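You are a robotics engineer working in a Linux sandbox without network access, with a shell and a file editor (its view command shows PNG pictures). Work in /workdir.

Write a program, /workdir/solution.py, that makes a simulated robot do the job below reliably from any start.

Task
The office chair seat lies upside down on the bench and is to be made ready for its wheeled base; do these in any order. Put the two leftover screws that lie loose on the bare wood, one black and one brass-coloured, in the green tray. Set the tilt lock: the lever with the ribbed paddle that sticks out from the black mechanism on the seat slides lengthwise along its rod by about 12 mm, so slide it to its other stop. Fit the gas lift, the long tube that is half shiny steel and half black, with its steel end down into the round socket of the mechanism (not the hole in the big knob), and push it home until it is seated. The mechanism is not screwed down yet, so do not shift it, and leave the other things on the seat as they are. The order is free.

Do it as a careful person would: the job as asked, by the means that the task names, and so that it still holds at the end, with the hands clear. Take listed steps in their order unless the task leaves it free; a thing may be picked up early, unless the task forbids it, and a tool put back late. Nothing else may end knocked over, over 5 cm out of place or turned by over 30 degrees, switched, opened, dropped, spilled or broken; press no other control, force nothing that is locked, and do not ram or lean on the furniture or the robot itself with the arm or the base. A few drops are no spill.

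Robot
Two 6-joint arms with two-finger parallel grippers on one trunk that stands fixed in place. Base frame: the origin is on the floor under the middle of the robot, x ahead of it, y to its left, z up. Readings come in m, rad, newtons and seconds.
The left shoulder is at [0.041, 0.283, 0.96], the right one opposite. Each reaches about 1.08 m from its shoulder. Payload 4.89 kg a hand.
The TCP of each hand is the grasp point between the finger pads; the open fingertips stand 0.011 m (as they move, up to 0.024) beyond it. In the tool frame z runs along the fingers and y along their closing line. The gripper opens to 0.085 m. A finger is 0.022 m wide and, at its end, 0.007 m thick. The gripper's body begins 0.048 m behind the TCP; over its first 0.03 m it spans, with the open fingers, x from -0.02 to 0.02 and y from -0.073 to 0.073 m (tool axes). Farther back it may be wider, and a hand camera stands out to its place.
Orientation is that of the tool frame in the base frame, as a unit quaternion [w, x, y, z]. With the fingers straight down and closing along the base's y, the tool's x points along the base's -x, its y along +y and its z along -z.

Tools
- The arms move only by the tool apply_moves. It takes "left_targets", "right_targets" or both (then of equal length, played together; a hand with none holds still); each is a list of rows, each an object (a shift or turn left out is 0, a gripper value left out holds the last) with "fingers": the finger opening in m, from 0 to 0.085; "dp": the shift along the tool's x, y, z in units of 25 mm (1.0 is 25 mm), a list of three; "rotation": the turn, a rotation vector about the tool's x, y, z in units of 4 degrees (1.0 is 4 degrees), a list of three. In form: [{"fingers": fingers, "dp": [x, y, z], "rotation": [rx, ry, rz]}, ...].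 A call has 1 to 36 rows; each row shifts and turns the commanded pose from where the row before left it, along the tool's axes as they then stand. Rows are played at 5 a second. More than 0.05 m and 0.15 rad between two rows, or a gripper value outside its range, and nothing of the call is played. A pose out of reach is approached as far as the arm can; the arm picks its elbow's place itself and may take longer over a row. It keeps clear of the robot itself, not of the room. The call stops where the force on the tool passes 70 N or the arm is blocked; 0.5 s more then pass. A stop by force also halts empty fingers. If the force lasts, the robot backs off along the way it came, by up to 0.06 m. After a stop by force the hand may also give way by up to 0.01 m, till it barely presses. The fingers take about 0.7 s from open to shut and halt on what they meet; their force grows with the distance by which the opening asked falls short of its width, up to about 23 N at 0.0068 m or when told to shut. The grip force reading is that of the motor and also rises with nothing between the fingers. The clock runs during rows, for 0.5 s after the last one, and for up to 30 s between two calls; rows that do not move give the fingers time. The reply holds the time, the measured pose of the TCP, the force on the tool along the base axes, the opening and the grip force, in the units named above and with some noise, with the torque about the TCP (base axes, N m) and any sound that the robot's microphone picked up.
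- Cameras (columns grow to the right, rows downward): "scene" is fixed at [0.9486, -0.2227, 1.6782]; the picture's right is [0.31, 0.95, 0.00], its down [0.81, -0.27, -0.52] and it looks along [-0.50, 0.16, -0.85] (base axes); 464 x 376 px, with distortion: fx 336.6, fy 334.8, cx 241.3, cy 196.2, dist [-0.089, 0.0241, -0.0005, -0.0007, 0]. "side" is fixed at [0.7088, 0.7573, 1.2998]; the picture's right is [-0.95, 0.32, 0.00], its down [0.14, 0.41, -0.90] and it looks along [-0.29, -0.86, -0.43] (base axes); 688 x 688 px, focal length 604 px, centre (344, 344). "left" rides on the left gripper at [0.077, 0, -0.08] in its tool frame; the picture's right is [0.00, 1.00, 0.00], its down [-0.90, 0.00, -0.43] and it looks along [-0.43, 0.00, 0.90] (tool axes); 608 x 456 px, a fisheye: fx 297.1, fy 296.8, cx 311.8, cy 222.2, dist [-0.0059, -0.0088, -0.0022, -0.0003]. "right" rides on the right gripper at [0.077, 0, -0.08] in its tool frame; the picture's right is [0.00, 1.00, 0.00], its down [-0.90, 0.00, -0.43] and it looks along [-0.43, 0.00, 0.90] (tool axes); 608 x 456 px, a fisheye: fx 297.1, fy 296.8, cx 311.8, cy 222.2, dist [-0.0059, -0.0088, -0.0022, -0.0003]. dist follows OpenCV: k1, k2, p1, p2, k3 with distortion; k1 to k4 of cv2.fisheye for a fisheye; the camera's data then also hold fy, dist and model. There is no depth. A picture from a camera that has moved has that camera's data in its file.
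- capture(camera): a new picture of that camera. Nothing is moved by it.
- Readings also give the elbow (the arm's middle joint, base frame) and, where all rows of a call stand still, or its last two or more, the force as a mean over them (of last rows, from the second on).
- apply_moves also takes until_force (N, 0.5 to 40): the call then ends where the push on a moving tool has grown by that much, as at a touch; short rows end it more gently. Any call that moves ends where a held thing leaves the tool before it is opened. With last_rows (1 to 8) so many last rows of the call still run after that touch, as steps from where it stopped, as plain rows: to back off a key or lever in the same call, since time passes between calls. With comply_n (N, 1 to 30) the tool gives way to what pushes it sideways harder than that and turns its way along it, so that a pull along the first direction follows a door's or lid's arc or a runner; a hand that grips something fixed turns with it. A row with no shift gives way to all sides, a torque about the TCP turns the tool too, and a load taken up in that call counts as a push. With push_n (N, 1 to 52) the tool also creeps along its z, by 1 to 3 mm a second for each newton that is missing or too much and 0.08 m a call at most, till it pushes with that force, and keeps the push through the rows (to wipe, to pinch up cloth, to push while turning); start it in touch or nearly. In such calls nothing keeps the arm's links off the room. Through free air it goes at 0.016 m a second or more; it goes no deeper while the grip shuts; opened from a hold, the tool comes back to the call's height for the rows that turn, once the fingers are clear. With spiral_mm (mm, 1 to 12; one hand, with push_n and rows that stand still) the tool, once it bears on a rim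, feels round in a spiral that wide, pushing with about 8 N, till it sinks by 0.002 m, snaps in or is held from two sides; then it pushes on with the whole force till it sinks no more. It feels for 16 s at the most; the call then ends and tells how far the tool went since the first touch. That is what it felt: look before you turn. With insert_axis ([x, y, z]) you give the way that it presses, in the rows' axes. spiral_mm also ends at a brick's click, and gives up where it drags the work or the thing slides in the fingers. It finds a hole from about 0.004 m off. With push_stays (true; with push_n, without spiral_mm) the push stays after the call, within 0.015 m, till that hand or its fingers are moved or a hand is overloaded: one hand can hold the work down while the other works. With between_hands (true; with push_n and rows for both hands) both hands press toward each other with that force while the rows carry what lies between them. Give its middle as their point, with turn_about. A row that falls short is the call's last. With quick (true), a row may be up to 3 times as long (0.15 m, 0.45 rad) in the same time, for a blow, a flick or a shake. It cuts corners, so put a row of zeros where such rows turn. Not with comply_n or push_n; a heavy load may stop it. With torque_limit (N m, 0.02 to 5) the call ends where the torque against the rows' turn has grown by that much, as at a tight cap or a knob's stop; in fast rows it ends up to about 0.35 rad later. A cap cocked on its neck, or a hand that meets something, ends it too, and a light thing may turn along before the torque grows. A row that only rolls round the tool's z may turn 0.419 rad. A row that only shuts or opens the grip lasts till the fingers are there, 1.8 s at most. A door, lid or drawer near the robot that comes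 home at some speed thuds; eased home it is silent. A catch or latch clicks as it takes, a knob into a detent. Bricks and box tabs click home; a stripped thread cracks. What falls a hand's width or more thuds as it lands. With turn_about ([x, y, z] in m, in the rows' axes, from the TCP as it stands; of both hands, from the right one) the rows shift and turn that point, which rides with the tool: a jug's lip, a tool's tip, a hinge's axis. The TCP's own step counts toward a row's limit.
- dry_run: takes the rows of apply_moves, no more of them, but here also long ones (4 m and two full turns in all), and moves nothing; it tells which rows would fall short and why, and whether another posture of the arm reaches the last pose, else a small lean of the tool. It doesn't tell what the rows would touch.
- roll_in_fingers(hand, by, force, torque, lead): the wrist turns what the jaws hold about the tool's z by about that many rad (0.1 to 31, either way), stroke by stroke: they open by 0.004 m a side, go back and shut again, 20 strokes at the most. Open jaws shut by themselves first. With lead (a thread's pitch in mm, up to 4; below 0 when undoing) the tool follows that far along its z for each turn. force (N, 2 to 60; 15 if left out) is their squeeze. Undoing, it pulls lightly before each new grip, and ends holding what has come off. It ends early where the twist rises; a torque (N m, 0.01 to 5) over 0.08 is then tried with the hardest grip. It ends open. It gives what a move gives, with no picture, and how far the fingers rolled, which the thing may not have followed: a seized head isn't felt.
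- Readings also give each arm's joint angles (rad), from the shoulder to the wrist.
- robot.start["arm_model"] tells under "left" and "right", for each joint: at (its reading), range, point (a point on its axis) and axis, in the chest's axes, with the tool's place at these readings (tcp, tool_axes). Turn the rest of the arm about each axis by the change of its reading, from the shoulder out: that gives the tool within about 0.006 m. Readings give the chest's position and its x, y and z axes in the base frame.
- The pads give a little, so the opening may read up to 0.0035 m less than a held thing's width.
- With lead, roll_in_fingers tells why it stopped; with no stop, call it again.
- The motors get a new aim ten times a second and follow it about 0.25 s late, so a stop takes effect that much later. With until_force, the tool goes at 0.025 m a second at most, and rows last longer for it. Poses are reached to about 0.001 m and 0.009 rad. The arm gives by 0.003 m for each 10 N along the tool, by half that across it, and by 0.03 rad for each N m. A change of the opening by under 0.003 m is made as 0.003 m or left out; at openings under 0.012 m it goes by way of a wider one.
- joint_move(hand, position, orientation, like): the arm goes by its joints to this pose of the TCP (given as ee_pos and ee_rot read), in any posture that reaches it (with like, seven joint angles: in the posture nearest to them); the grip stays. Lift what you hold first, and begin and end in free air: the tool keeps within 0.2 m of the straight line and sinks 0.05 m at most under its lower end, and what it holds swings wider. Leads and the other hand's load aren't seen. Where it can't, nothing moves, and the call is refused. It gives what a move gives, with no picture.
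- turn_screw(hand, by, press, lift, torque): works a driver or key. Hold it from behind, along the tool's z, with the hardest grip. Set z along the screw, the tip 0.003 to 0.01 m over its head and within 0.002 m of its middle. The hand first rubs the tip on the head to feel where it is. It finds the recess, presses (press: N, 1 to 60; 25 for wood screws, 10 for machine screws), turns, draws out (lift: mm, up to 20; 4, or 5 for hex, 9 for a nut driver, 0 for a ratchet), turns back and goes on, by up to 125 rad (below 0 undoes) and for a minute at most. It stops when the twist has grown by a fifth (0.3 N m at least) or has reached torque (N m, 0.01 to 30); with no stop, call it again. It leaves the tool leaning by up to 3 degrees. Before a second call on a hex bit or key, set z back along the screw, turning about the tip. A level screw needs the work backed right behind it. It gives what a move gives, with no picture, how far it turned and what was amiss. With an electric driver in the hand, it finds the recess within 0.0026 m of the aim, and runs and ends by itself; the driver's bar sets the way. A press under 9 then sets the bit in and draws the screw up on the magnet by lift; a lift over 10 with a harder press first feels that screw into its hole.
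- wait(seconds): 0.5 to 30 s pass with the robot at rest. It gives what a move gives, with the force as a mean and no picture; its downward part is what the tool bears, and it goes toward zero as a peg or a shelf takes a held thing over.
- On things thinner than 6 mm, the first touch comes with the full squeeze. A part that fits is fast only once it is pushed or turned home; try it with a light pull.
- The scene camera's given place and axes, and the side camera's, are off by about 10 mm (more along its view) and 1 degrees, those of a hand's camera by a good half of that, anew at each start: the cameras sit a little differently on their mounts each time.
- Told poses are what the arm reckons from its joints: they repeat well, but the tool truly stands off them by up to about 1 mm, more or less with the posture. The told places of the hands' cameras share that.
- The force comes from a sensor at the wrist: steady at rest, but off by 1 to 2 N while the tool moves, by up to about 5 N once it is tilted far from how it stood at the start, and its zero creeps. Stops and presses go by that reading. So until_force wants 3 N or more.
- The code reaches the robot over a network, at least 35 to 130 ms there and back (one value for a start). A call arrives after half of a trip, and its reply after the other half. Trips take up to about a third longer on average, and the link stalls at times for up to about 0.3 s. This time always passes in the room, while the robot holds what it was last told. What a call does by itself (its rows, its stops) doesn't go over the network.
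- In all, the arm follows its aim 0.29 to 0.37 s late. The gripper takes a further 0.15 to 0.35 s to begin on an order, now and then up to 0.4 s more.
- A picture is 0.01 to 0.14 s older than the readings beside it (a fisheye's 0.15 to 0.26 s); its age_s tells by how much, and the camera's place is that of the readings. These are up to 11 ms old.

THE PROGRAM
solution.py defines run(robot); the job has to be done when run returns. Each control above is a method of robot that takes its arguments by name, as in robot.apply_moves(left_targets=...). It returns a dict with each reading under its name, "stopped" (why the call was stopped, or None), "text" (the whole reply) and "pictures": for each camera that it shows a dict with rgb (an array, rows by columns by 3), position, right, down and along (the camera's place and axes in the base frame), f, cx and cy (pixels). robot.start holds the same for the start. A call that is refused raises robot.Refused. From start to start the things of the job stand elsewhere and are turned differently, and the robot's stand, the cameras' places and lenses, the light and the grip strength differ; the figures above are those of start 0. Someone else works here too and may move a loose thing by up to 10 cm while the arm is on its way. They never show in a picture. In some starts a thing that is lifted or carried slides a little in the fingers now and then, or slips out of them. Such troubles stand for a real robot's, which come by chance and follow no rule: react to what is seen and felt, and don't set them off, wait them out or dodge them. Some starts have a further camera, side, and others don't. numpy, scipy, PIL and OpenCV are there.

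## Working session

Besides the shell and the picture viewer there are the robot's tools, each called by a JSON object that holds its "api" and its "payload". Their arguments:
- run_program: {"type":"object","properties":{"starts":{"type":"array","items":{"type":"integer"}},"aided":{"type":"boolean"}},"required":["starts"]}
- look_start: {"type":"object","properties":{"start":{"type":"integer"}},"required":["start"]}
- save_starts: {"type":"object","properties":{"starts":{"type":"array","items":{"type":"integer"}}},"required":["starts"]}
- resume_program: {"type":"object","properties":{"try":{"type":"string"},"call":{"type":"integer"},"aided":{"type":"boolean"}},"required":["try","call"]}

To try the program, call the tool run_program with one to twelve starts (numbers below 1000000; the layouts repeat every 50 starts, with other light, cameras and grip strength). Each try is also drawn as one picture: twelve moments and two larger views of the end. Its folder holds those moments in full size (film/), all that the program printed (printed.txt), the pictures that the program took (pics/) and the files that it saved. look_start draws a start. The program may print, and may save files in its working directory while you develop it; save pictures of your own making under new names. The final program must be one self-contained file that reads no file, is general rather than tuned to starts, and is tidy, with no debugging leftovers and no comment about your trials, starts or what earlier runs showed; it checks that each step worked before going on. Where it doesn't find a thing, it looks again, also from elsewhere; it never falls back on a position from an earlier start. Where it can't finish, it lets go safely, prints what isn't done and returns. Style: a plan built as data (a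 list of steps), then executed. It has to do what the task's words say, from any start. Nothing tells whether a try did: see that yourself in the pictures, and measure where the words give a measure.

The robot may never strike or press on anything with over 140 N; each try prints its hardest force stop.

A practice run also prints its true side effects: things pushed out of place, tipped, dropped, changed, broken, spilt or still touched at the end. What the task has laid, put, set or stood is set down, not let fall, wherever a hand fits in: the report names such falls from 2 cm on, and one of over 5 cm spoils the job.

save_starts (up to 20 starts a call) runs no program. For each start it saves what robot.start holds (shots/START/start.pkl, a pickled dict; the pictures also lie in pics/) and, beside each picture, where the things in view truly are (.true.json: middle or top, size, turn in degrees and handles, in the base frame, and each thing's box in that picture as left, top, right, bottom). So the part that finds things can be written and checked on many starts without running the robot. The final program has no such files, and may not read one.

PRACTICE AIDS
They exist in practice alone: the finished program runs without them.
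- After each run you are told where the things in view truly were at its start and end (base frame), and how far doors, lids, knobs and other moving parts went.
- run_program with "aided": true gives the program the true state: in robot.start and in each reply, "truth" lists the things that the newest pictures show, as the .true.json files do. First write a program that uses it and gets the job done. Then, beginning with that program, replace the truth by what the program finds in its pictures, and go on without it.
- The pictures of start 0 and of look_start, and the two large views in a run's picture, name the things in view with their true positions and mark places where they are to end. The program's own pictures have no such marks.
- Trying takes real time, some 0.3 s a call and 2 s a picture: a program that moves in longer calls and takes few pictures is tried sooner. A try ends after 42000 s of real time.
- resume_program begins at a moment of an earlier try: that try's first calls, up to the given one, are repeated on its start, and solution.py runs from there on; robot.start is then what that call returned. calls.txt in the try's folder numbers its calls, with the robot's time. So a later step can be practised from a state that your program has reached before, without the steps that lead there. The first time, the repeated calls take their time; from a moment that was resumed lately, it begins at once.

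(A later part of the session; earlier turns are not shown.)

View /workdir/v/a.png

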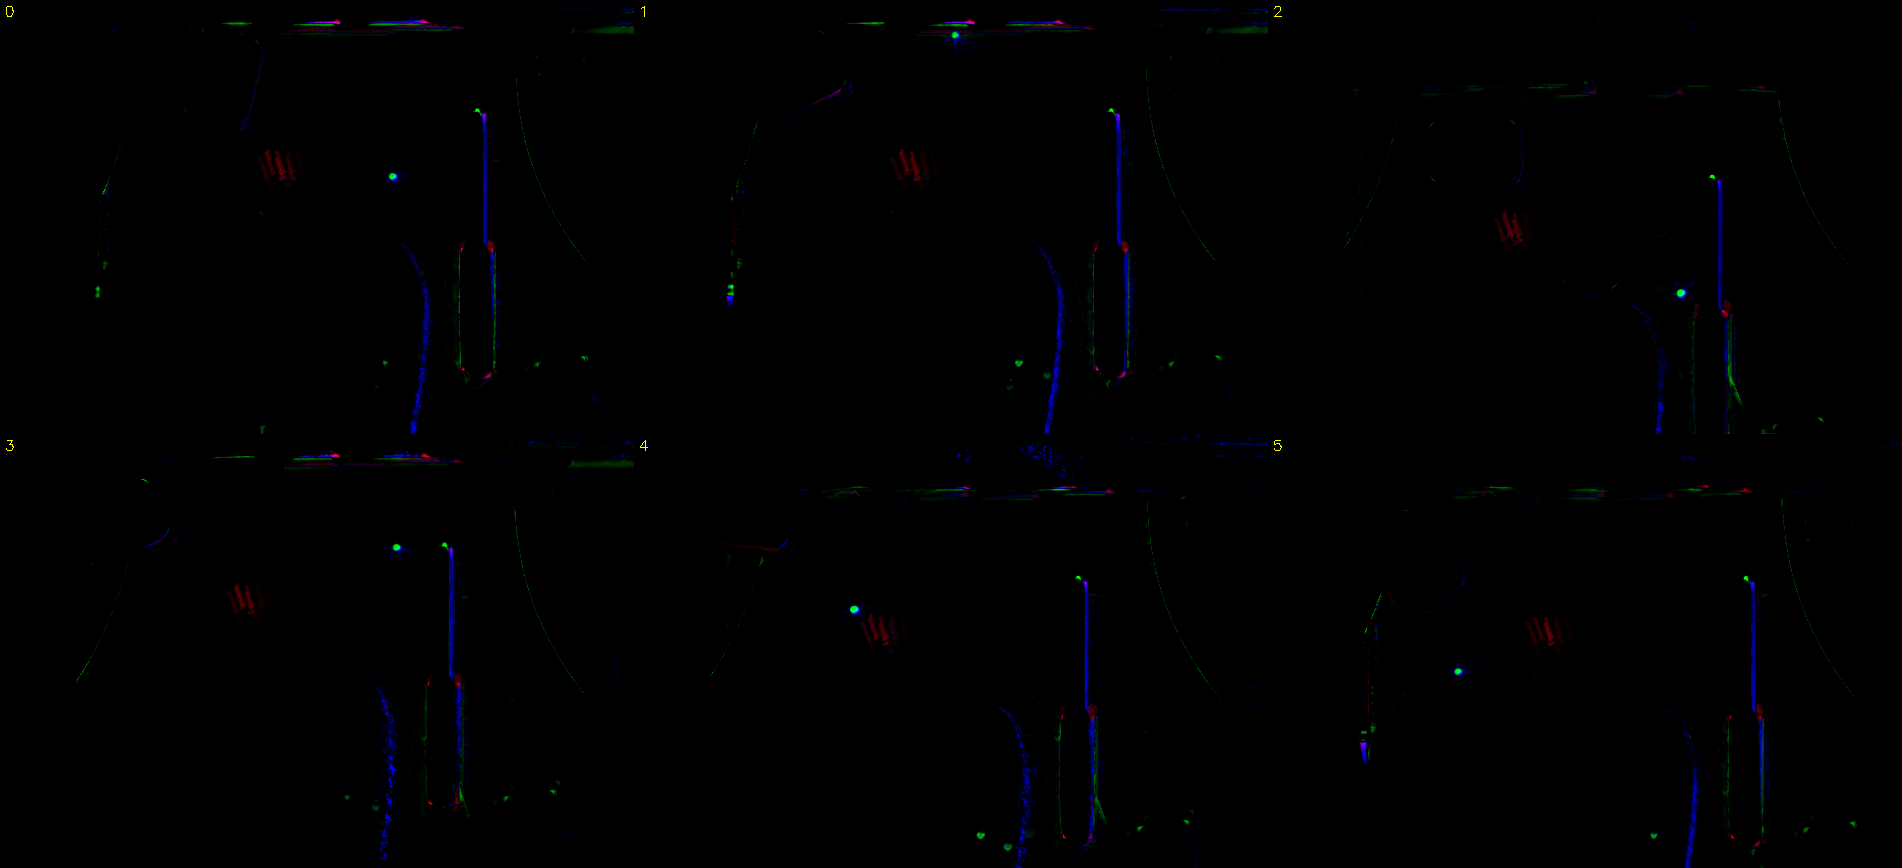

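```bash
cd /workdir; ls src dev runs; cat src/a_head.py src/b_motion.py
```

```text
dev:
cam.py
ev.py
explib.py
kin.py
mont.py
pics.py
show.py
survey_tail.py
t_head.py

runs:
003_start0
004_start0
005_start0
006_start0
007_start0
008_start0
009_start0
010_start0
011_start0
012_start0
013_start0
014_start0
015_start0
016_start0
017_start0
018_start0
019_start0
020_start0
021_start0
022_start1
023_start0
023_start11
023_start16
023_start28
023_start29
023_start3
023_start8

src:
a_head.py
b_motion.py
c_camera.py
d_find.py
"""Make an upturned office chair seat ready for its base: stow two screws, fit the gas lift, set the tilt lock."""
import itertools
from collections import namedtuple

import cv2
import numpy as np
from scipy.optimize import least_squares, minimize
from scipy.spatial.transform import Rotation

HANDS = ("left", "right")
UP = np.array([0.0, 0.0, 1.0])


class Trouble(Exception):
    """A step could not be carried out as meant."""


# ---------------------------------------------------------------- motion

CAMERA_IN_TOOL = np.array([0.077, 0.0, -0.08])
CAMERA_LOOKS = np.array([-0.43, 0.0, 0.903])
WIDE_OPEN = 0.085


def turn(axis, degrees):
    return Rotation.from_rotvec(np.radians(degrees) * np.asarray(axis, float)).as_matrix()


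def tool(yaw, lean=0.0):
    """Fingers down; the camera faces the bearing yaw, and a negative lean swings the fingers that way."""
    return turn(UP, yaw) @ turn([0, 1, 0], 180 + lean)


def yaw_of(rot):
    return np.degrees(np.arctan2(-rot[0, 1], rot[1, 1]))


def bearing(vector):
    return np.degrees(np.arctan2(vector[1], vector[0]))


def heading(degrees):
    return np.array([np.cos(np.radians(degrees)), np.sin(np.radians(degrees)), 0.0])


def wrap(degrees, period=360):
    return (degrees + period / 2) % period - period / 2


def at_height(point, z):
    return np.array([point[0], point[1], z])


def facing(target, distance, yaw, lean):
    """The tool pose whose camera looks straight at target from that distance."""
    rot = tool(yaw, lean)
    return target - rot @ (CAMERA_LOOKS * distance + CAMERA_IN_TOOL), rot


def rows_along(poses, stride, swing):
    """Rows through the poses; the yaw never crosses 180 degrees, so the wrist does not wind up."""
    rows = []
    for (p0, r0), (p1, r1) in zip(poses, poses[1:]):
        yaw0, yaw1 = yaw_of(r0), yaw_of(r1)
        base = turn(UP, -yaw0) @ r0
        tilt = Rotation.from_matrix(base.T @ turn(UP, -yaw1) @ r1).as_rotvec()
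        angle = np.hypot(np.radians(yaw1 - yaw0), np.linalg.norm(tilt))
        count = int(np.ceil(max(np.linalg.norm(p1 - p0) / stride, angle / swing, 1)))
        rot = r0
        for share in np.arange(1, count + 1) / count:
            after = turn(UP, yaw0 + share * (yaw1 - yaw0)) @ base @ Rotation.from_rotvec(share * tilt).as_matrix()
            rows.append({"dp": list(rot.T @ (p1 - p0) / count / 0.025),
                         "rotation": list(Rotation.from_matrix(rot.T @ after).as_rotvec(degrees=True) / 4)})
            rot = after
    return rows


class Arms:
    """The two arms with their latest readings."""

    def __init__(self, robot):
        self.robot = robot
        self.reply = robot.start
        self.heard = ""

    def pose(self, hand):
        w, x, y, z = self.reply[hand + "_ee_rot"]
        return np.array(self.reply[hand + "_ee_pos"]), Rotation.from_quat([x, y, z, w]).as_matrix()

    def place(self, hand):
        return self.pose(hand)[0]

    def force(self, hand):
        return np.array(self.reply.get(hand + "_mean force", self.reply[hand + "_force"]))

    def width(self, hand):
        return self.reply[hand + "_grip_width"]

    def play(self, rows, rest=3, **options):
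        """Play each hand's rows together and then stand still; tells why it was stopped, if it was."""
        count = max(map(len, rows.values())) + rest
        padded = {hand: own + [{}] * (count - len(own)) for hand, own in rows.items()}
        for part in np.array_split(np.arange(count), -(-count // 36)):
            targets = {hand + "_targets": own[part[0]:part[-1] + 1] for hand, own in padded.items()}
            self.reply = self.robot.apply_moves(**targets, **options)
            self.heard += " ".join(line for line in self.reply["text"].splitlines() if line.startswith("heard"))
            if self.reply["stopped"]:
                break
        return self.reply["stopped"]

    def rest(self):
        self.play({"left": []})

    def can_follow(self, hand, path):
        rows = rows_along([self.pose(hand)] + list(path), 0.3, 0.6)
        try:
            return "every row is in reach" in self.robot.dry_run(**{hand + "_targets": rows})["text"]
        except self.robot.Refused:
            return False

    def travel(self, paths, stride=0.04, swing=0.12, opening=None):
        """Take each hand through its poses, in free air; tells whether all of them arrived."""
        rows = {hand: rows_along([self.pose(hand)] + list(path), stride, swing) for hand, path in paths.items()}
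        if opening is not None:
            for own in rows.values():
                own[0]["fingers"] = opening
        if self.play(rows):
            self.rest()
            return False
        return all(np.linalg.norm(self.place(hand) - path[-1][0]) < 0.015 for hand, path in paths.items())

    def go(self, hand, *path, **options):
        if not self.travel({hand: path}, **options):
            raise Trouble(f"the {hand} hand did not get to {np.round(path[-1][0], 3)}")

    def shift(self, hands, vector, stride=0.02, **options):
        """Shift the commanded poses by a base-frame vector, whatever load the hands bear."""
        count = int(np.ceil(np.linalg.norm(vector) / stride)) or 1
        return self.play({hand: [{"dp": list(self.pose(hand)[1].T @ vector / count / 0.025)}] * count
                          for hand in hands}, **options)

    def feel(self, hand, vector, force, stride=0.004):
        """Shift slowly until something pushes back; tells whether it did."""
        touched = self.shift([hand], vector, stride, rest=0, until_force=force)
        self.rest()
        return bool(touched)

    def grip(self, hands, opening):
        self.play({hand: [{"fingers": opening}] for hand in hands}, rest=5)
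```

```bash
cd /workdir; cat src/c_camera.py src/d_find.py; cat dev/ev.py dev/pics.py dev/survey_tail.py
```

```text
# ---------------------------------------------------------------- cameras

def block(xs, ys, zs):
    return np.array(list(itertools.product(xs, ys, zs)))


def fingertip_reach(opening):
    """How far the fingertips stand beyond the TCP; they swing on an arc."""
    return 0.057 * np.sqrt(1 - (opening / 0.114 - 0.1) ** 2) - 0.0327


def gripper_parts(opening):
    """Corners of the convex parts of a gripper, in its tool frame."""
    tip, gap = fingertip_reach(opening), opening / 2
    parts = [block([-0.038, 0.038], [-0.04, 0.04], [-0.11, -0.075]), block([-0.02, 0.02], [-0.045, 0.045], [-0.08, -0.048])]
    for side in (-1, 1):
        knuckle = block([-0.02, 0.02], side * np.array([gap, gap + 0.032]), [tip - 0.055, tip - 0.042])
        parts.append(np.vstack([block([-0.011, 0.011], side * np.array([gap, gap + 0.007]), [tip]),
                                block([-0.011, 0.011], side * np.array([gap, gap + 0.015]), [tip - 0.042])]))
        parts.append(np.vstack([knuckle, block([-0.02, 0.02], side * np.array([0.005, 0.05 + gap / 2]), [-0.08])]))
    return parts


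def outline(corners, steps=5):
    """Points on all lines between the corners of a convex part."""
    share = np.linspace(0, 1, steps)[:, None]
    return np.vstack([a + share * (b - a) for a, b in itertools.combinations(corners, 2)])


class View:
    """A fisheye picture of a hand camera and the place it was taken from."""

    def __init__(self, picture, hand, opening, mount):
        self.hand = hand
        self.rgb = np.ascontiguousarray(picture["rgb"])
        self.told_place = np.array(picture["position"], float)
        self.told_axes = Rotation.from_matrix(np.column_stack([picture[k] for k in ("right", "down", "along")])).as_matrix()
        self.focal = np.array([picture["f"], picture.get("fy", picture["f"])], float)
        self.centre = np.array([picture["cx"], picture["cy"]], float)
        self.lens = np.append(np.array(picture.get("dist", np.zeros(4)), float)[::-1], 1.0)
        self.opening = opening
        self.set_mount(mount)
        self.clear = self.find_clear()
        self.log = np.log(self.rgb.astype(np.float32) + 6)

    def set_mount(self, mount):
        self.place = self.told_place + self.told_axes @ mount[:3]
        self.axes = self.told_axes @ Rotation.from_rotvec(mount[3:]).as_matrix()

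    def find_clear(self):
        """The pixels that show neither the rim of the lens nor the own gripper."""
        rows, cols = np.indices(self.rgb.shape[:2])
        clear = (np.hypot(cols - self.centre[0], rows - self.centre[1]) < 0.99 * self.focal[0]).astype(np.uint8)
        in_camera = np.array([[0, 1, 0], np.cross(CAMERA_LOOKS, [0, 1, 0]), CAMERA_LOOKS])
        for part in gripper_parts(self.opening):
            points = self.told_place + (outline(part) - CAMERA_IN_TOOL) @ in_camera.T @ self.told_axes.T
            cv2.fillConvexPoly(clear, cv2.convexHull(self.project(points).astype(np.int32)), 0)
        return cv2.erode(clear, np.ones((9, 9), np.uint8), borderValue=0)

    def project(self, points):
        local = (points - self.place) @ self.axes
        radius = np.hypot(local[..., 0], local[..., 1]) + 1e-9
        angle = np.minimum(np.arctan2(radius, local[..., 2]), 1.4)
        return local[..., :2] * (angle * np.polyval(self.lens, angle ** 2) / radius)[..., None] * self.focal + self.centre

    def own_rays(self, pixels):
        flat = (pixels - self.centre) / self.focal
        radius = np.hypot(flat[..., 0], flat[..., 1]) + 1e-9
        angle = radius
        for _ in range(5):
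            angle = radius / np.polyval(self.lens, angle ** 2)
        return np.concatenate([flat * (np.sin(angle) / radius)[..., None], np.cos(angle)[..., None]], -1)

    def drop(self, points, z):
        """Where the lines of sight through the points meet the level z."""
        return self.place + (points - self.place) * ((z - self.place[2]) / (points[..., 2] - self.place[2]))[..., None]

    def sample(self, points, layer=None):
        """The layer (log colour by default) at points of shape (rows, columns, 3), and where that is in sight."""
        pixels = self.project(points).astype(np.float32)
        values = cv2.remap(self.log if layer is None else layer, pixels, None, cv2.INTER_LINEAR)
        return values, cv2.remap(self.clear, pixels, None, cv2.INTER_NEAREST) > 0


def grid(low, high, z, step):
    """Points of a level patch; rows run along x and columns along y."""
    xs, ys = np.meshgrid(np.arange(low[0], high[0], step), np.arange(low[1], high[1], step), indexing="ij")
    return np.dstack([xs, ys, np.full_like(xs, z)])


def matched_rays(views):
    """For each pair of views, the rays of the texture points that both show."""
    found = []
    for view in views:
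        grey = cv2.createCLAHE(3.0, (6, 6)).apply(cv2.cvtColor(view.rgb, cv2.COLOR_RGB2GRAY))
        keys, looks = cv2.SIFT_create(1500, contrastThreshold=0.015).detectAndCompute(grey, view.clear)
        if len(keys) > 10:
            pixels = np.array([key.pt for key in keys]) - 0.25
            found.append((view, view.own_rays(pixels), np.sqrt(looks / looks.sum(1, keepdims=True))))
    pairs = []
    for (a, rays_a, looks_a), (b, rays_b, looks_b) in itertools.combinations(found, 2):
        likeness = looks_a @ looks_b.T
        best = likeness.argmax(1)
        second, first = np.partition(likeness, -2, axis=1)[:, -2:].T
        sure = (1 - first < 0.64 * (1 - second)) & (likeness.argmax(0)[best] == np.arange(len(best)))
        if sure.sum() >= 8 and np.linalg.norm(a.place - b.place) > 0.04:
            pairs.append([a, b, rays_a[sure], rays_b[best[sure]]])
    return pairs


def ray_misses(a, b, rays_a, rays_b):
    """By how many pixels the paired rays miss each other."""
    one, other, base = rays_a @ a.axes.T, rays_b @ b.axes.T, b.place - a.place
    normal = np.cross(base, one)
    return a.focal[0] * (normal * other).sum(1) / np.sqrt((normal ** 2).sum(1) + (np.cross(base, other) ** 2).sum(1))


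def ray_meetings(a, b, rays_a, rays_b):
    one, other = rays_a @ a.axes.T, rays_b @ b.axes.T
    normal = np.cross(one, other)
    reach = (np.cross(b.place - a.place, other) * normal).sum(1) / (normal ** 2).sum(1)
    return a.place + reach[:, None] * one


def calibrate(views):
    """Fit how both cameras sit on their mounts, from the texture they share; also gives that texture's points."""
    pairs = matched_rays(views)
    spread = np.tile(np.repeat([0.005, 0.01], 3), 2)

    def misses(mounts):
        for view in views:
            view.set_mount(mounts.reshape(2, 6)[HANDS.index(view.hand)])
        return [ray_misses(*pair) for pair in pairs]

    mounts = np.zeros(12)
    for gate, scale in ((20, 3.0), (4, 0.8), (1.8, 0.5)):
        for pair, miss in zip(pairs, misses(mounts)):
            pair[2:] = pair[2][abs(miss) < gate], pair[3][abs(miss) < gate]
        if sum(len(pair[2]) for pair in pairs) < 150:
            raise Trouble("the pictures share too little texture to calibrate the cameras")
        mounts = least_squares(lambda m: np.concatenate(misses(m) + [0.3 * m / spread]), mounts,
                               loss="cauchy", f_scale=scale, x_scale=spread).x
    misses(mounts)
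    return dict(zip(HANDS, mounts.reshape(2, 6))), np.vstack([ray_meetings(*pair) for pair in pairs])


# ---------------------------------------------------------------- finding things

TRAY_LENGTH, TRAY_WIDTH, TRAY_HEIGHT = 0.13, 0.09, 0.025
STEEL_LENGTH, STEEL_RADIUS = 0.203, 0.014
SLEEVE_LENGTH, SLEEVE_RADIUS = 0.188, 0.025
SCREW_LENGTH = {"black": 0.039, "brass": 0.029}

Thing = namedtuple("Thing", "at angle score")
Screw = namedtuple("Screw", "at angle upright score")


def ramp(values, zero, one):
    return np.clip((values - zero) / (one - zero), 0, 1).astype(np.float32)


def bench_level(points):
    """The height at which most texture points lie, below the shoulders."""
    heights = points[(points[:, 2] > 0.5) & (points[:, 2] < 1.0), 2]
    counts, edges = np.histogram(heights, np.arange(0.5, 1.0, 0.004))
    peak = edges[counts.argmax()] + 0.002
    return np.median(heights[abs(heights - peak) < 0.006])


def wood_colour(views, bench_points):
    samples = [view.sample(bench_points[None]) for view in views]
    colours = np.vstack([colour[seen] for colour, seen in samples])
    colours = colours[colours[:, 0] - colours[:, 2] > np.percentile(colours[:, 0] - colours[:, 2], 30)]
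    return np.median(colours - colours[:, 1:2], axis=0)


def classify(view, wood):
    """Give the view its layers: how much each pixel looks like bare wood, like the tray, and how light it is."""
    red, green, blue = cv2.split(cv2.GaussianBlur(view.log, (0, 0), 1.0) - wood.astype(np.float32))
    warmth, greenness = red - blue, green - (red + blue) / 2
    view.wood = ramp(warmth, -0.3, -0.14) * ramp(warmth, 0.45, 0.3) * ramp(abs(greenness), 0.16, 0.1)
    plain = (view.wood > 0.9) & (view.clear > 0)
    view.light = green - np.median(green[plain] if plain.any() else green)
    view.green = ramp(green - red, 0.2, 0.27) * ramp(greenness, 0.0, 0.035) * ramp(view.light, -1.0, -0.7)


def sharpness(view, points):
    ray = view.place - points
    return (ray[..., 2] / (ray ** 2).sum(-1)) ** 2


def fuse(views, points, layer):
    """The mean of a layer over the views, the sharper ones counting more; and where any of them sees."""
    total, weight = np.zeros((2,) + points.shape[:2])
    for view in views:
        values, seen = view.sample(points, getattr(view, layer))
        total += values * seen * sharpness(view, points)
        weight += seen * sharpness(view, points)
    return total / np.maximum(weight, 1e-9), weight > 0


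def fit_shape(evidence, points, boxes, angles, band=0.012):
    """Where a shape made of boxes (from, to, half width) best covers the evidence (-1 to 1) and has none around it."""
    step = points[1, 0, 0] - points[0, 0, 0]
    half = int((np.abs(boxes).max() + 2 * band) * 1.1 / step) + 12
    xs, ys = np.mgrid[-half:half + 1, -half:half + 1] * step
    best = Thing(None, 0.0, -1.0)
    for angle in angles:
        c, s, _ = heading(angle)
        along, across = c * xs + s * ys, abs(c * ys - s * xs)
        outside = np.min([np.maximum(np.maximum(a - along, along - b), across - w) for a, b, w in boxes], axis=0)
        inner = ramp(outside, step / 2, -step / 2)
        outer = ramp(outside, band + step, band) - inner
        kernel = (inner / inner.sum() - outer / outer.sum()) / 2
        score = cv2.filter2D(evidence.astype(np.float32), -1, kernel, borderType=cv2.BORDER_CONSTANT)
        peak = np.unravel_index(score.argmax(), score.shape)
        if score[peak] > best.score:
            best = Thing(points[peak], angle, score[peak])
    return best


def find_shape(views, region, z, evidence, boxes, period):
    points = grid(*region, z, 0.004)
    rough = fit_shape(evidence(views, points), points, boxes, np.arange(0, period, 5.0))
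    reach = np.abs(boxes).max() + 0.05
    points = grid(rough.at - reach, rough.at + reach, z, 0.0015)
    return fit_shape(evidence(views, points), points, boxes, rough.angle + np.arange(-4, 4.1, 0.8))


def tray_evidence(views, points):
    return ramp(fuse(views, points, "green")[0], 0.1, 0.6) - fuse(views, points, "wood")[0]


def lift_evidence(views, points):
    wood, seen = fuse(views, points, "wood")
    return (1 - 2 * wood * ramp(fuse(views, points, "light")[0], -1.0, -0.7)) * seen


def find_tray(views, region, bench):
    """The middle of the tray's rim and the bearing of its long side."""
    boxes = [(-TRAY_LENGTH / 2, TRAY_LENGTH / 2, TRAY_WIDTH / 2)]
    return find_shape(views, region, bench + TRAY_HEIGHT, tray_evidence, boxes, 180)


def find_lift(views, region, bench):
    """The point of the lying gas lift's axis where its sleeve begins, and the bearing from steel to sleeve."""
    boxes = [(-STEEL_LENGTH, 0, STEEL_RADIUS), (0, SLEEVE_LENGTH, SLEEVE_RADIUS)]
    lift = find_shape(views, region, bench + SLEEVE_RADIUS, lift_evidence, boxes, 360)
    axis, side = heading(lift.angle), heading(lift.angle + 90)
    along, across = np.arange(-0.03, 0.03, 0.0005), np.arange(-0.012, 0.012, 0.001)
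    top = lift.at + UP * STEEL_RADIUS + along[:, None, None] * axis + across[:, None] * side
    shine = fuse(views, top, "light")[0].max(axis=1)
    return lift._replace(at=lift.at + axis * along[np.argmax(shine[:-8] - shine[8:]) + 4])


def local_median(patch, size):
    coarse = np.clip(patch * 48, 0, 255).astype(np.uint8)
    return cv2.GaussianBlur(cv2.medianBlur(coarse, size // 2 * 2 + 1).astype(np.float32) + 0.5, (0, 0), 1.5) / 48


def specks(views, points, on_wood):
    """How much darker, brighter and yellower than its surroundings each point looks, over the views."""
    step = points[1, 0, 0] - points[0, 0, 0]
    size = int(0.026 / step)
    marks, weight, offered = np.zeros((3,) + points.shape[:2]), *np.zeros((2,) + points.shape[:2])
    for view in views:
        colour, seen = view.sample(points)
        if not seen.any():
            continue
        colour = cv2.GaussianBlur(colour, (0, 0), 0.0008 / step)
        red, green, blue = cv2.split(colour)
        light = green - local_median(green, size)
        tint = 4 * (green - 0.3 * red - 0.7 * blue) + 2.5
        own = seen * sharpness(view, points)
        offered += own
        if on_wood:
            own = own * ramp(cv2.blur(view.sample(points, view.wood)[0], (size, size)), 0.55, 0.75)
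        marks += own * np.array([ramp(light, -0.3, -0.8), ramp(light, 0.1, 0.35), ramp(tint - local_median(tint, size), 0.1, 0.35)])
        weight += own
    return marks / np.maximum(weight, 1e-9) * ramp(weight / np.maximum(offered, 1e-9), 0.15, 0.35)


def find_screw(views, region, floor, kind, step, allowed, on_wood=True):
    """The best match for that screw, lying or standing on its tip, at the points that allowed() lets through."""
    half = SCREW_LENGTH[kind] / 2
    found = []
    for upright in (False, True):
        points = grid(*region, floor + (2 * half - 0.003 if upright else 0.005), step)
        dark, bright, yellow = specks(views, points, on_wood)
        evidence = dark if kind == "black" else bright if upright else np.maximum(bright, yellow)
        boxes, angles = ([(-0.0045, 0.0045, 0.0045)], [0]) if upright else ([(-half, half, 0.003)], np.arange(0, 180, 6.0))
        fit = fit_shape(2 * evidence * allowed(points), points, boxes, angles, band=0.007)
        found.append(Screw(fit.at, fit.angle, upright, fit.score))
    return found


def off_lift(points, lift, margin):
    """Whether the points lie beside the lying gas lift and its release pin."""
    offset = points - lift.at
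    along, across = offset @ heading(lift.angle), abs(offset @ heading(lift.angle + 90))
    radius = np.where(along > 0, SLEEVE_RADIUS, STEEL_RADIUS)
    return np.maximum(np.maximum(-STEEL_LENGTH - 0.009 - along, along - SLEEVE_LENGTH), across - radius) > margin


import sys,time,glob,pickle,os,importlib,types
sys.path.insert(0,'/workdir/dev')
import numpy as np,cv2
from pics import *
np.set_printoptions(precision=4,suppress=True,linewidth=170)
S=types.ModuleType('S')
exec(compile(''.join(open(f).read() for f in sorted(glob.glob('/workdir/src/*.py'))),'sol','exec'),S.__dict__)
RUNS=['022_start1']+[f'023_start{s}' for s in (0,3,8,11,16,28,29)]
def startof(run): return int(run.split('start')[1])
def survey(run,fresh=False):
    P=load(run+'/')[:12] if False else [p for p in load(run) ][:12]
    f=f'/workdir/v/cal_{run}.pkl'
    if fresh or not os.path.exists(f):
        V=[S.View(d,c,0.085,np.zeros(6)) for n,c,d in P]
        pickle.dump(S.calibrate(V),open(f,'wb'))
    m,pts=pickle.load(open(f,'rb'))
    return [S.View(d,c,0.085,m[c]) for n,c,d in P],m,pts
def ready(run):
    V,m,pts=survey(run); b=S.bench_level(pts); bp=pts[abs(pts[:,2]-b)<0.003]
    W={h:S.wood_colour([v for v in V if v.hand==h],bp) for h in S.HANDS}
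    for v in V: S.classify(v,W[v.hand])
    return V,m,b,W
REG=(np.array([0.17,-0.45]),np.array([1.0,0.55]))
import glob,json,os,cv2,numpy as np
def load(run,cams=('left','right'),first=False):
    out=[]
    for f in sorted(glob.glob(f'/workdir/runs/{run}'+('' if 'start' in run else '*')+'/pics/*.png')):
        n,c=os.path.basename(f)[:-4].split('_')
        if c not in cams or (int(n)==0 and not first): continue
        d=json.load(open(f[:-4]+'.json')); d['rgb']=cv2.imread(f)[:,:,::-1].copy()
        out.append((int(n),c,d))
    return out
def sheet(ims,path,k=4,size=None,labels=None):
    ims=[np.ascontiguousarray(i if i.ndim==3 else np.dstack([i]*3)) for i in ims]
    size=size or ims[0].shape[1::-1]
    ims=[cv2.resize(i.astype(np.uint8),size,interpolation=cv2.INTER_AREA if i.shape[1]>size[0] else cv2.INTER_CUBIC) for i in ims]
    for j,i in enumerate(ims): cv2.putText(i,str(labels[j] if labels else j),(4,16),0,0.5,(255,255,0),1)
    while len(ims)%k: ims.append(ims[0]*0)
    cv2.imwrite(path,np.vstack([np.hstack(ims[i:i+k]) for i in range(0,len(ims),k)])[:,:,::-1])
def truth(s):
    N={}
    for f in glob.glob(f'/workdir/shots/{s%50}/pics/*.true.json'):
        for t in json.load(open(f))['things']: N.setdefault(t['name'],t)
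    blk=np.array(N['extra long blackened cross-head screw']['centre']); d=blk-[0.415,-0.035,0.754]
    return dict(black=blk,brass=np.array(N['brass-coloured cross-head screw']['centre']),tray=np.array(N['green parts tray']['centre']),tray_yaw=N['green parts tray']['yaw'],off=d,socket=d+[0.8203,-0.0537,0.8777],knob=d+[0.74,-0.047,0.954],shoulder=d+[0.542,0.266,0.775])
if __name__=='__main__':
    import sys
    P=load(sys.argv[1],('left','right','side','scene'))
    if len(sys.argv)>2: P=[p for p in P if str(p[0]) in sys.argv[2:]]
    sheet([p[2]['rgb'] for p in P],'/workdir/v/a.png',4 if len(P)>6 else 3 if len(P)>4 else 2,(456,342) if len(P)>6 else (608,456),[f'{p[0]} {p[1]}' for p in P])
SURVEY = [
    {"left": (0.60, 0.28, 1.05, 0, 0), "right": (0.70, -0.10, 1.12, 0, 0)},
    {"left": (0.42, 0.28, 1.00, 0, 20), "right": (0.80, -0.20, 1.10, 80, -15)},
    {"left": (0.45, 0.28, 0.98, -70, -25), "right": (0.55, -0.25, 1.02, 60, -20)},
    {"left": (0.78, 0.12, 1.10, -70, -10), "right": (0.38, -0.18, 1.00, 0, 20)},
    {"left": (0.42, 0.08, 1.00, 50, 15), "right": (0.45, -0.25, 1.00, -50, 10)},
    {"left": (0.50, 0.30, 1.00, 130, 0), "right": (0.48, -0.04, 1.00, -130, 0)},
]
def run(robot):
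    arms=Arms(robot)
    for stop in SURVEY:
        ok=arms.travel({h:[(np.array(p[:3]),tool(*p[3:]))] for h,p in stop.items()})
        for h in HANDS: robot.capture(camera=h)
```

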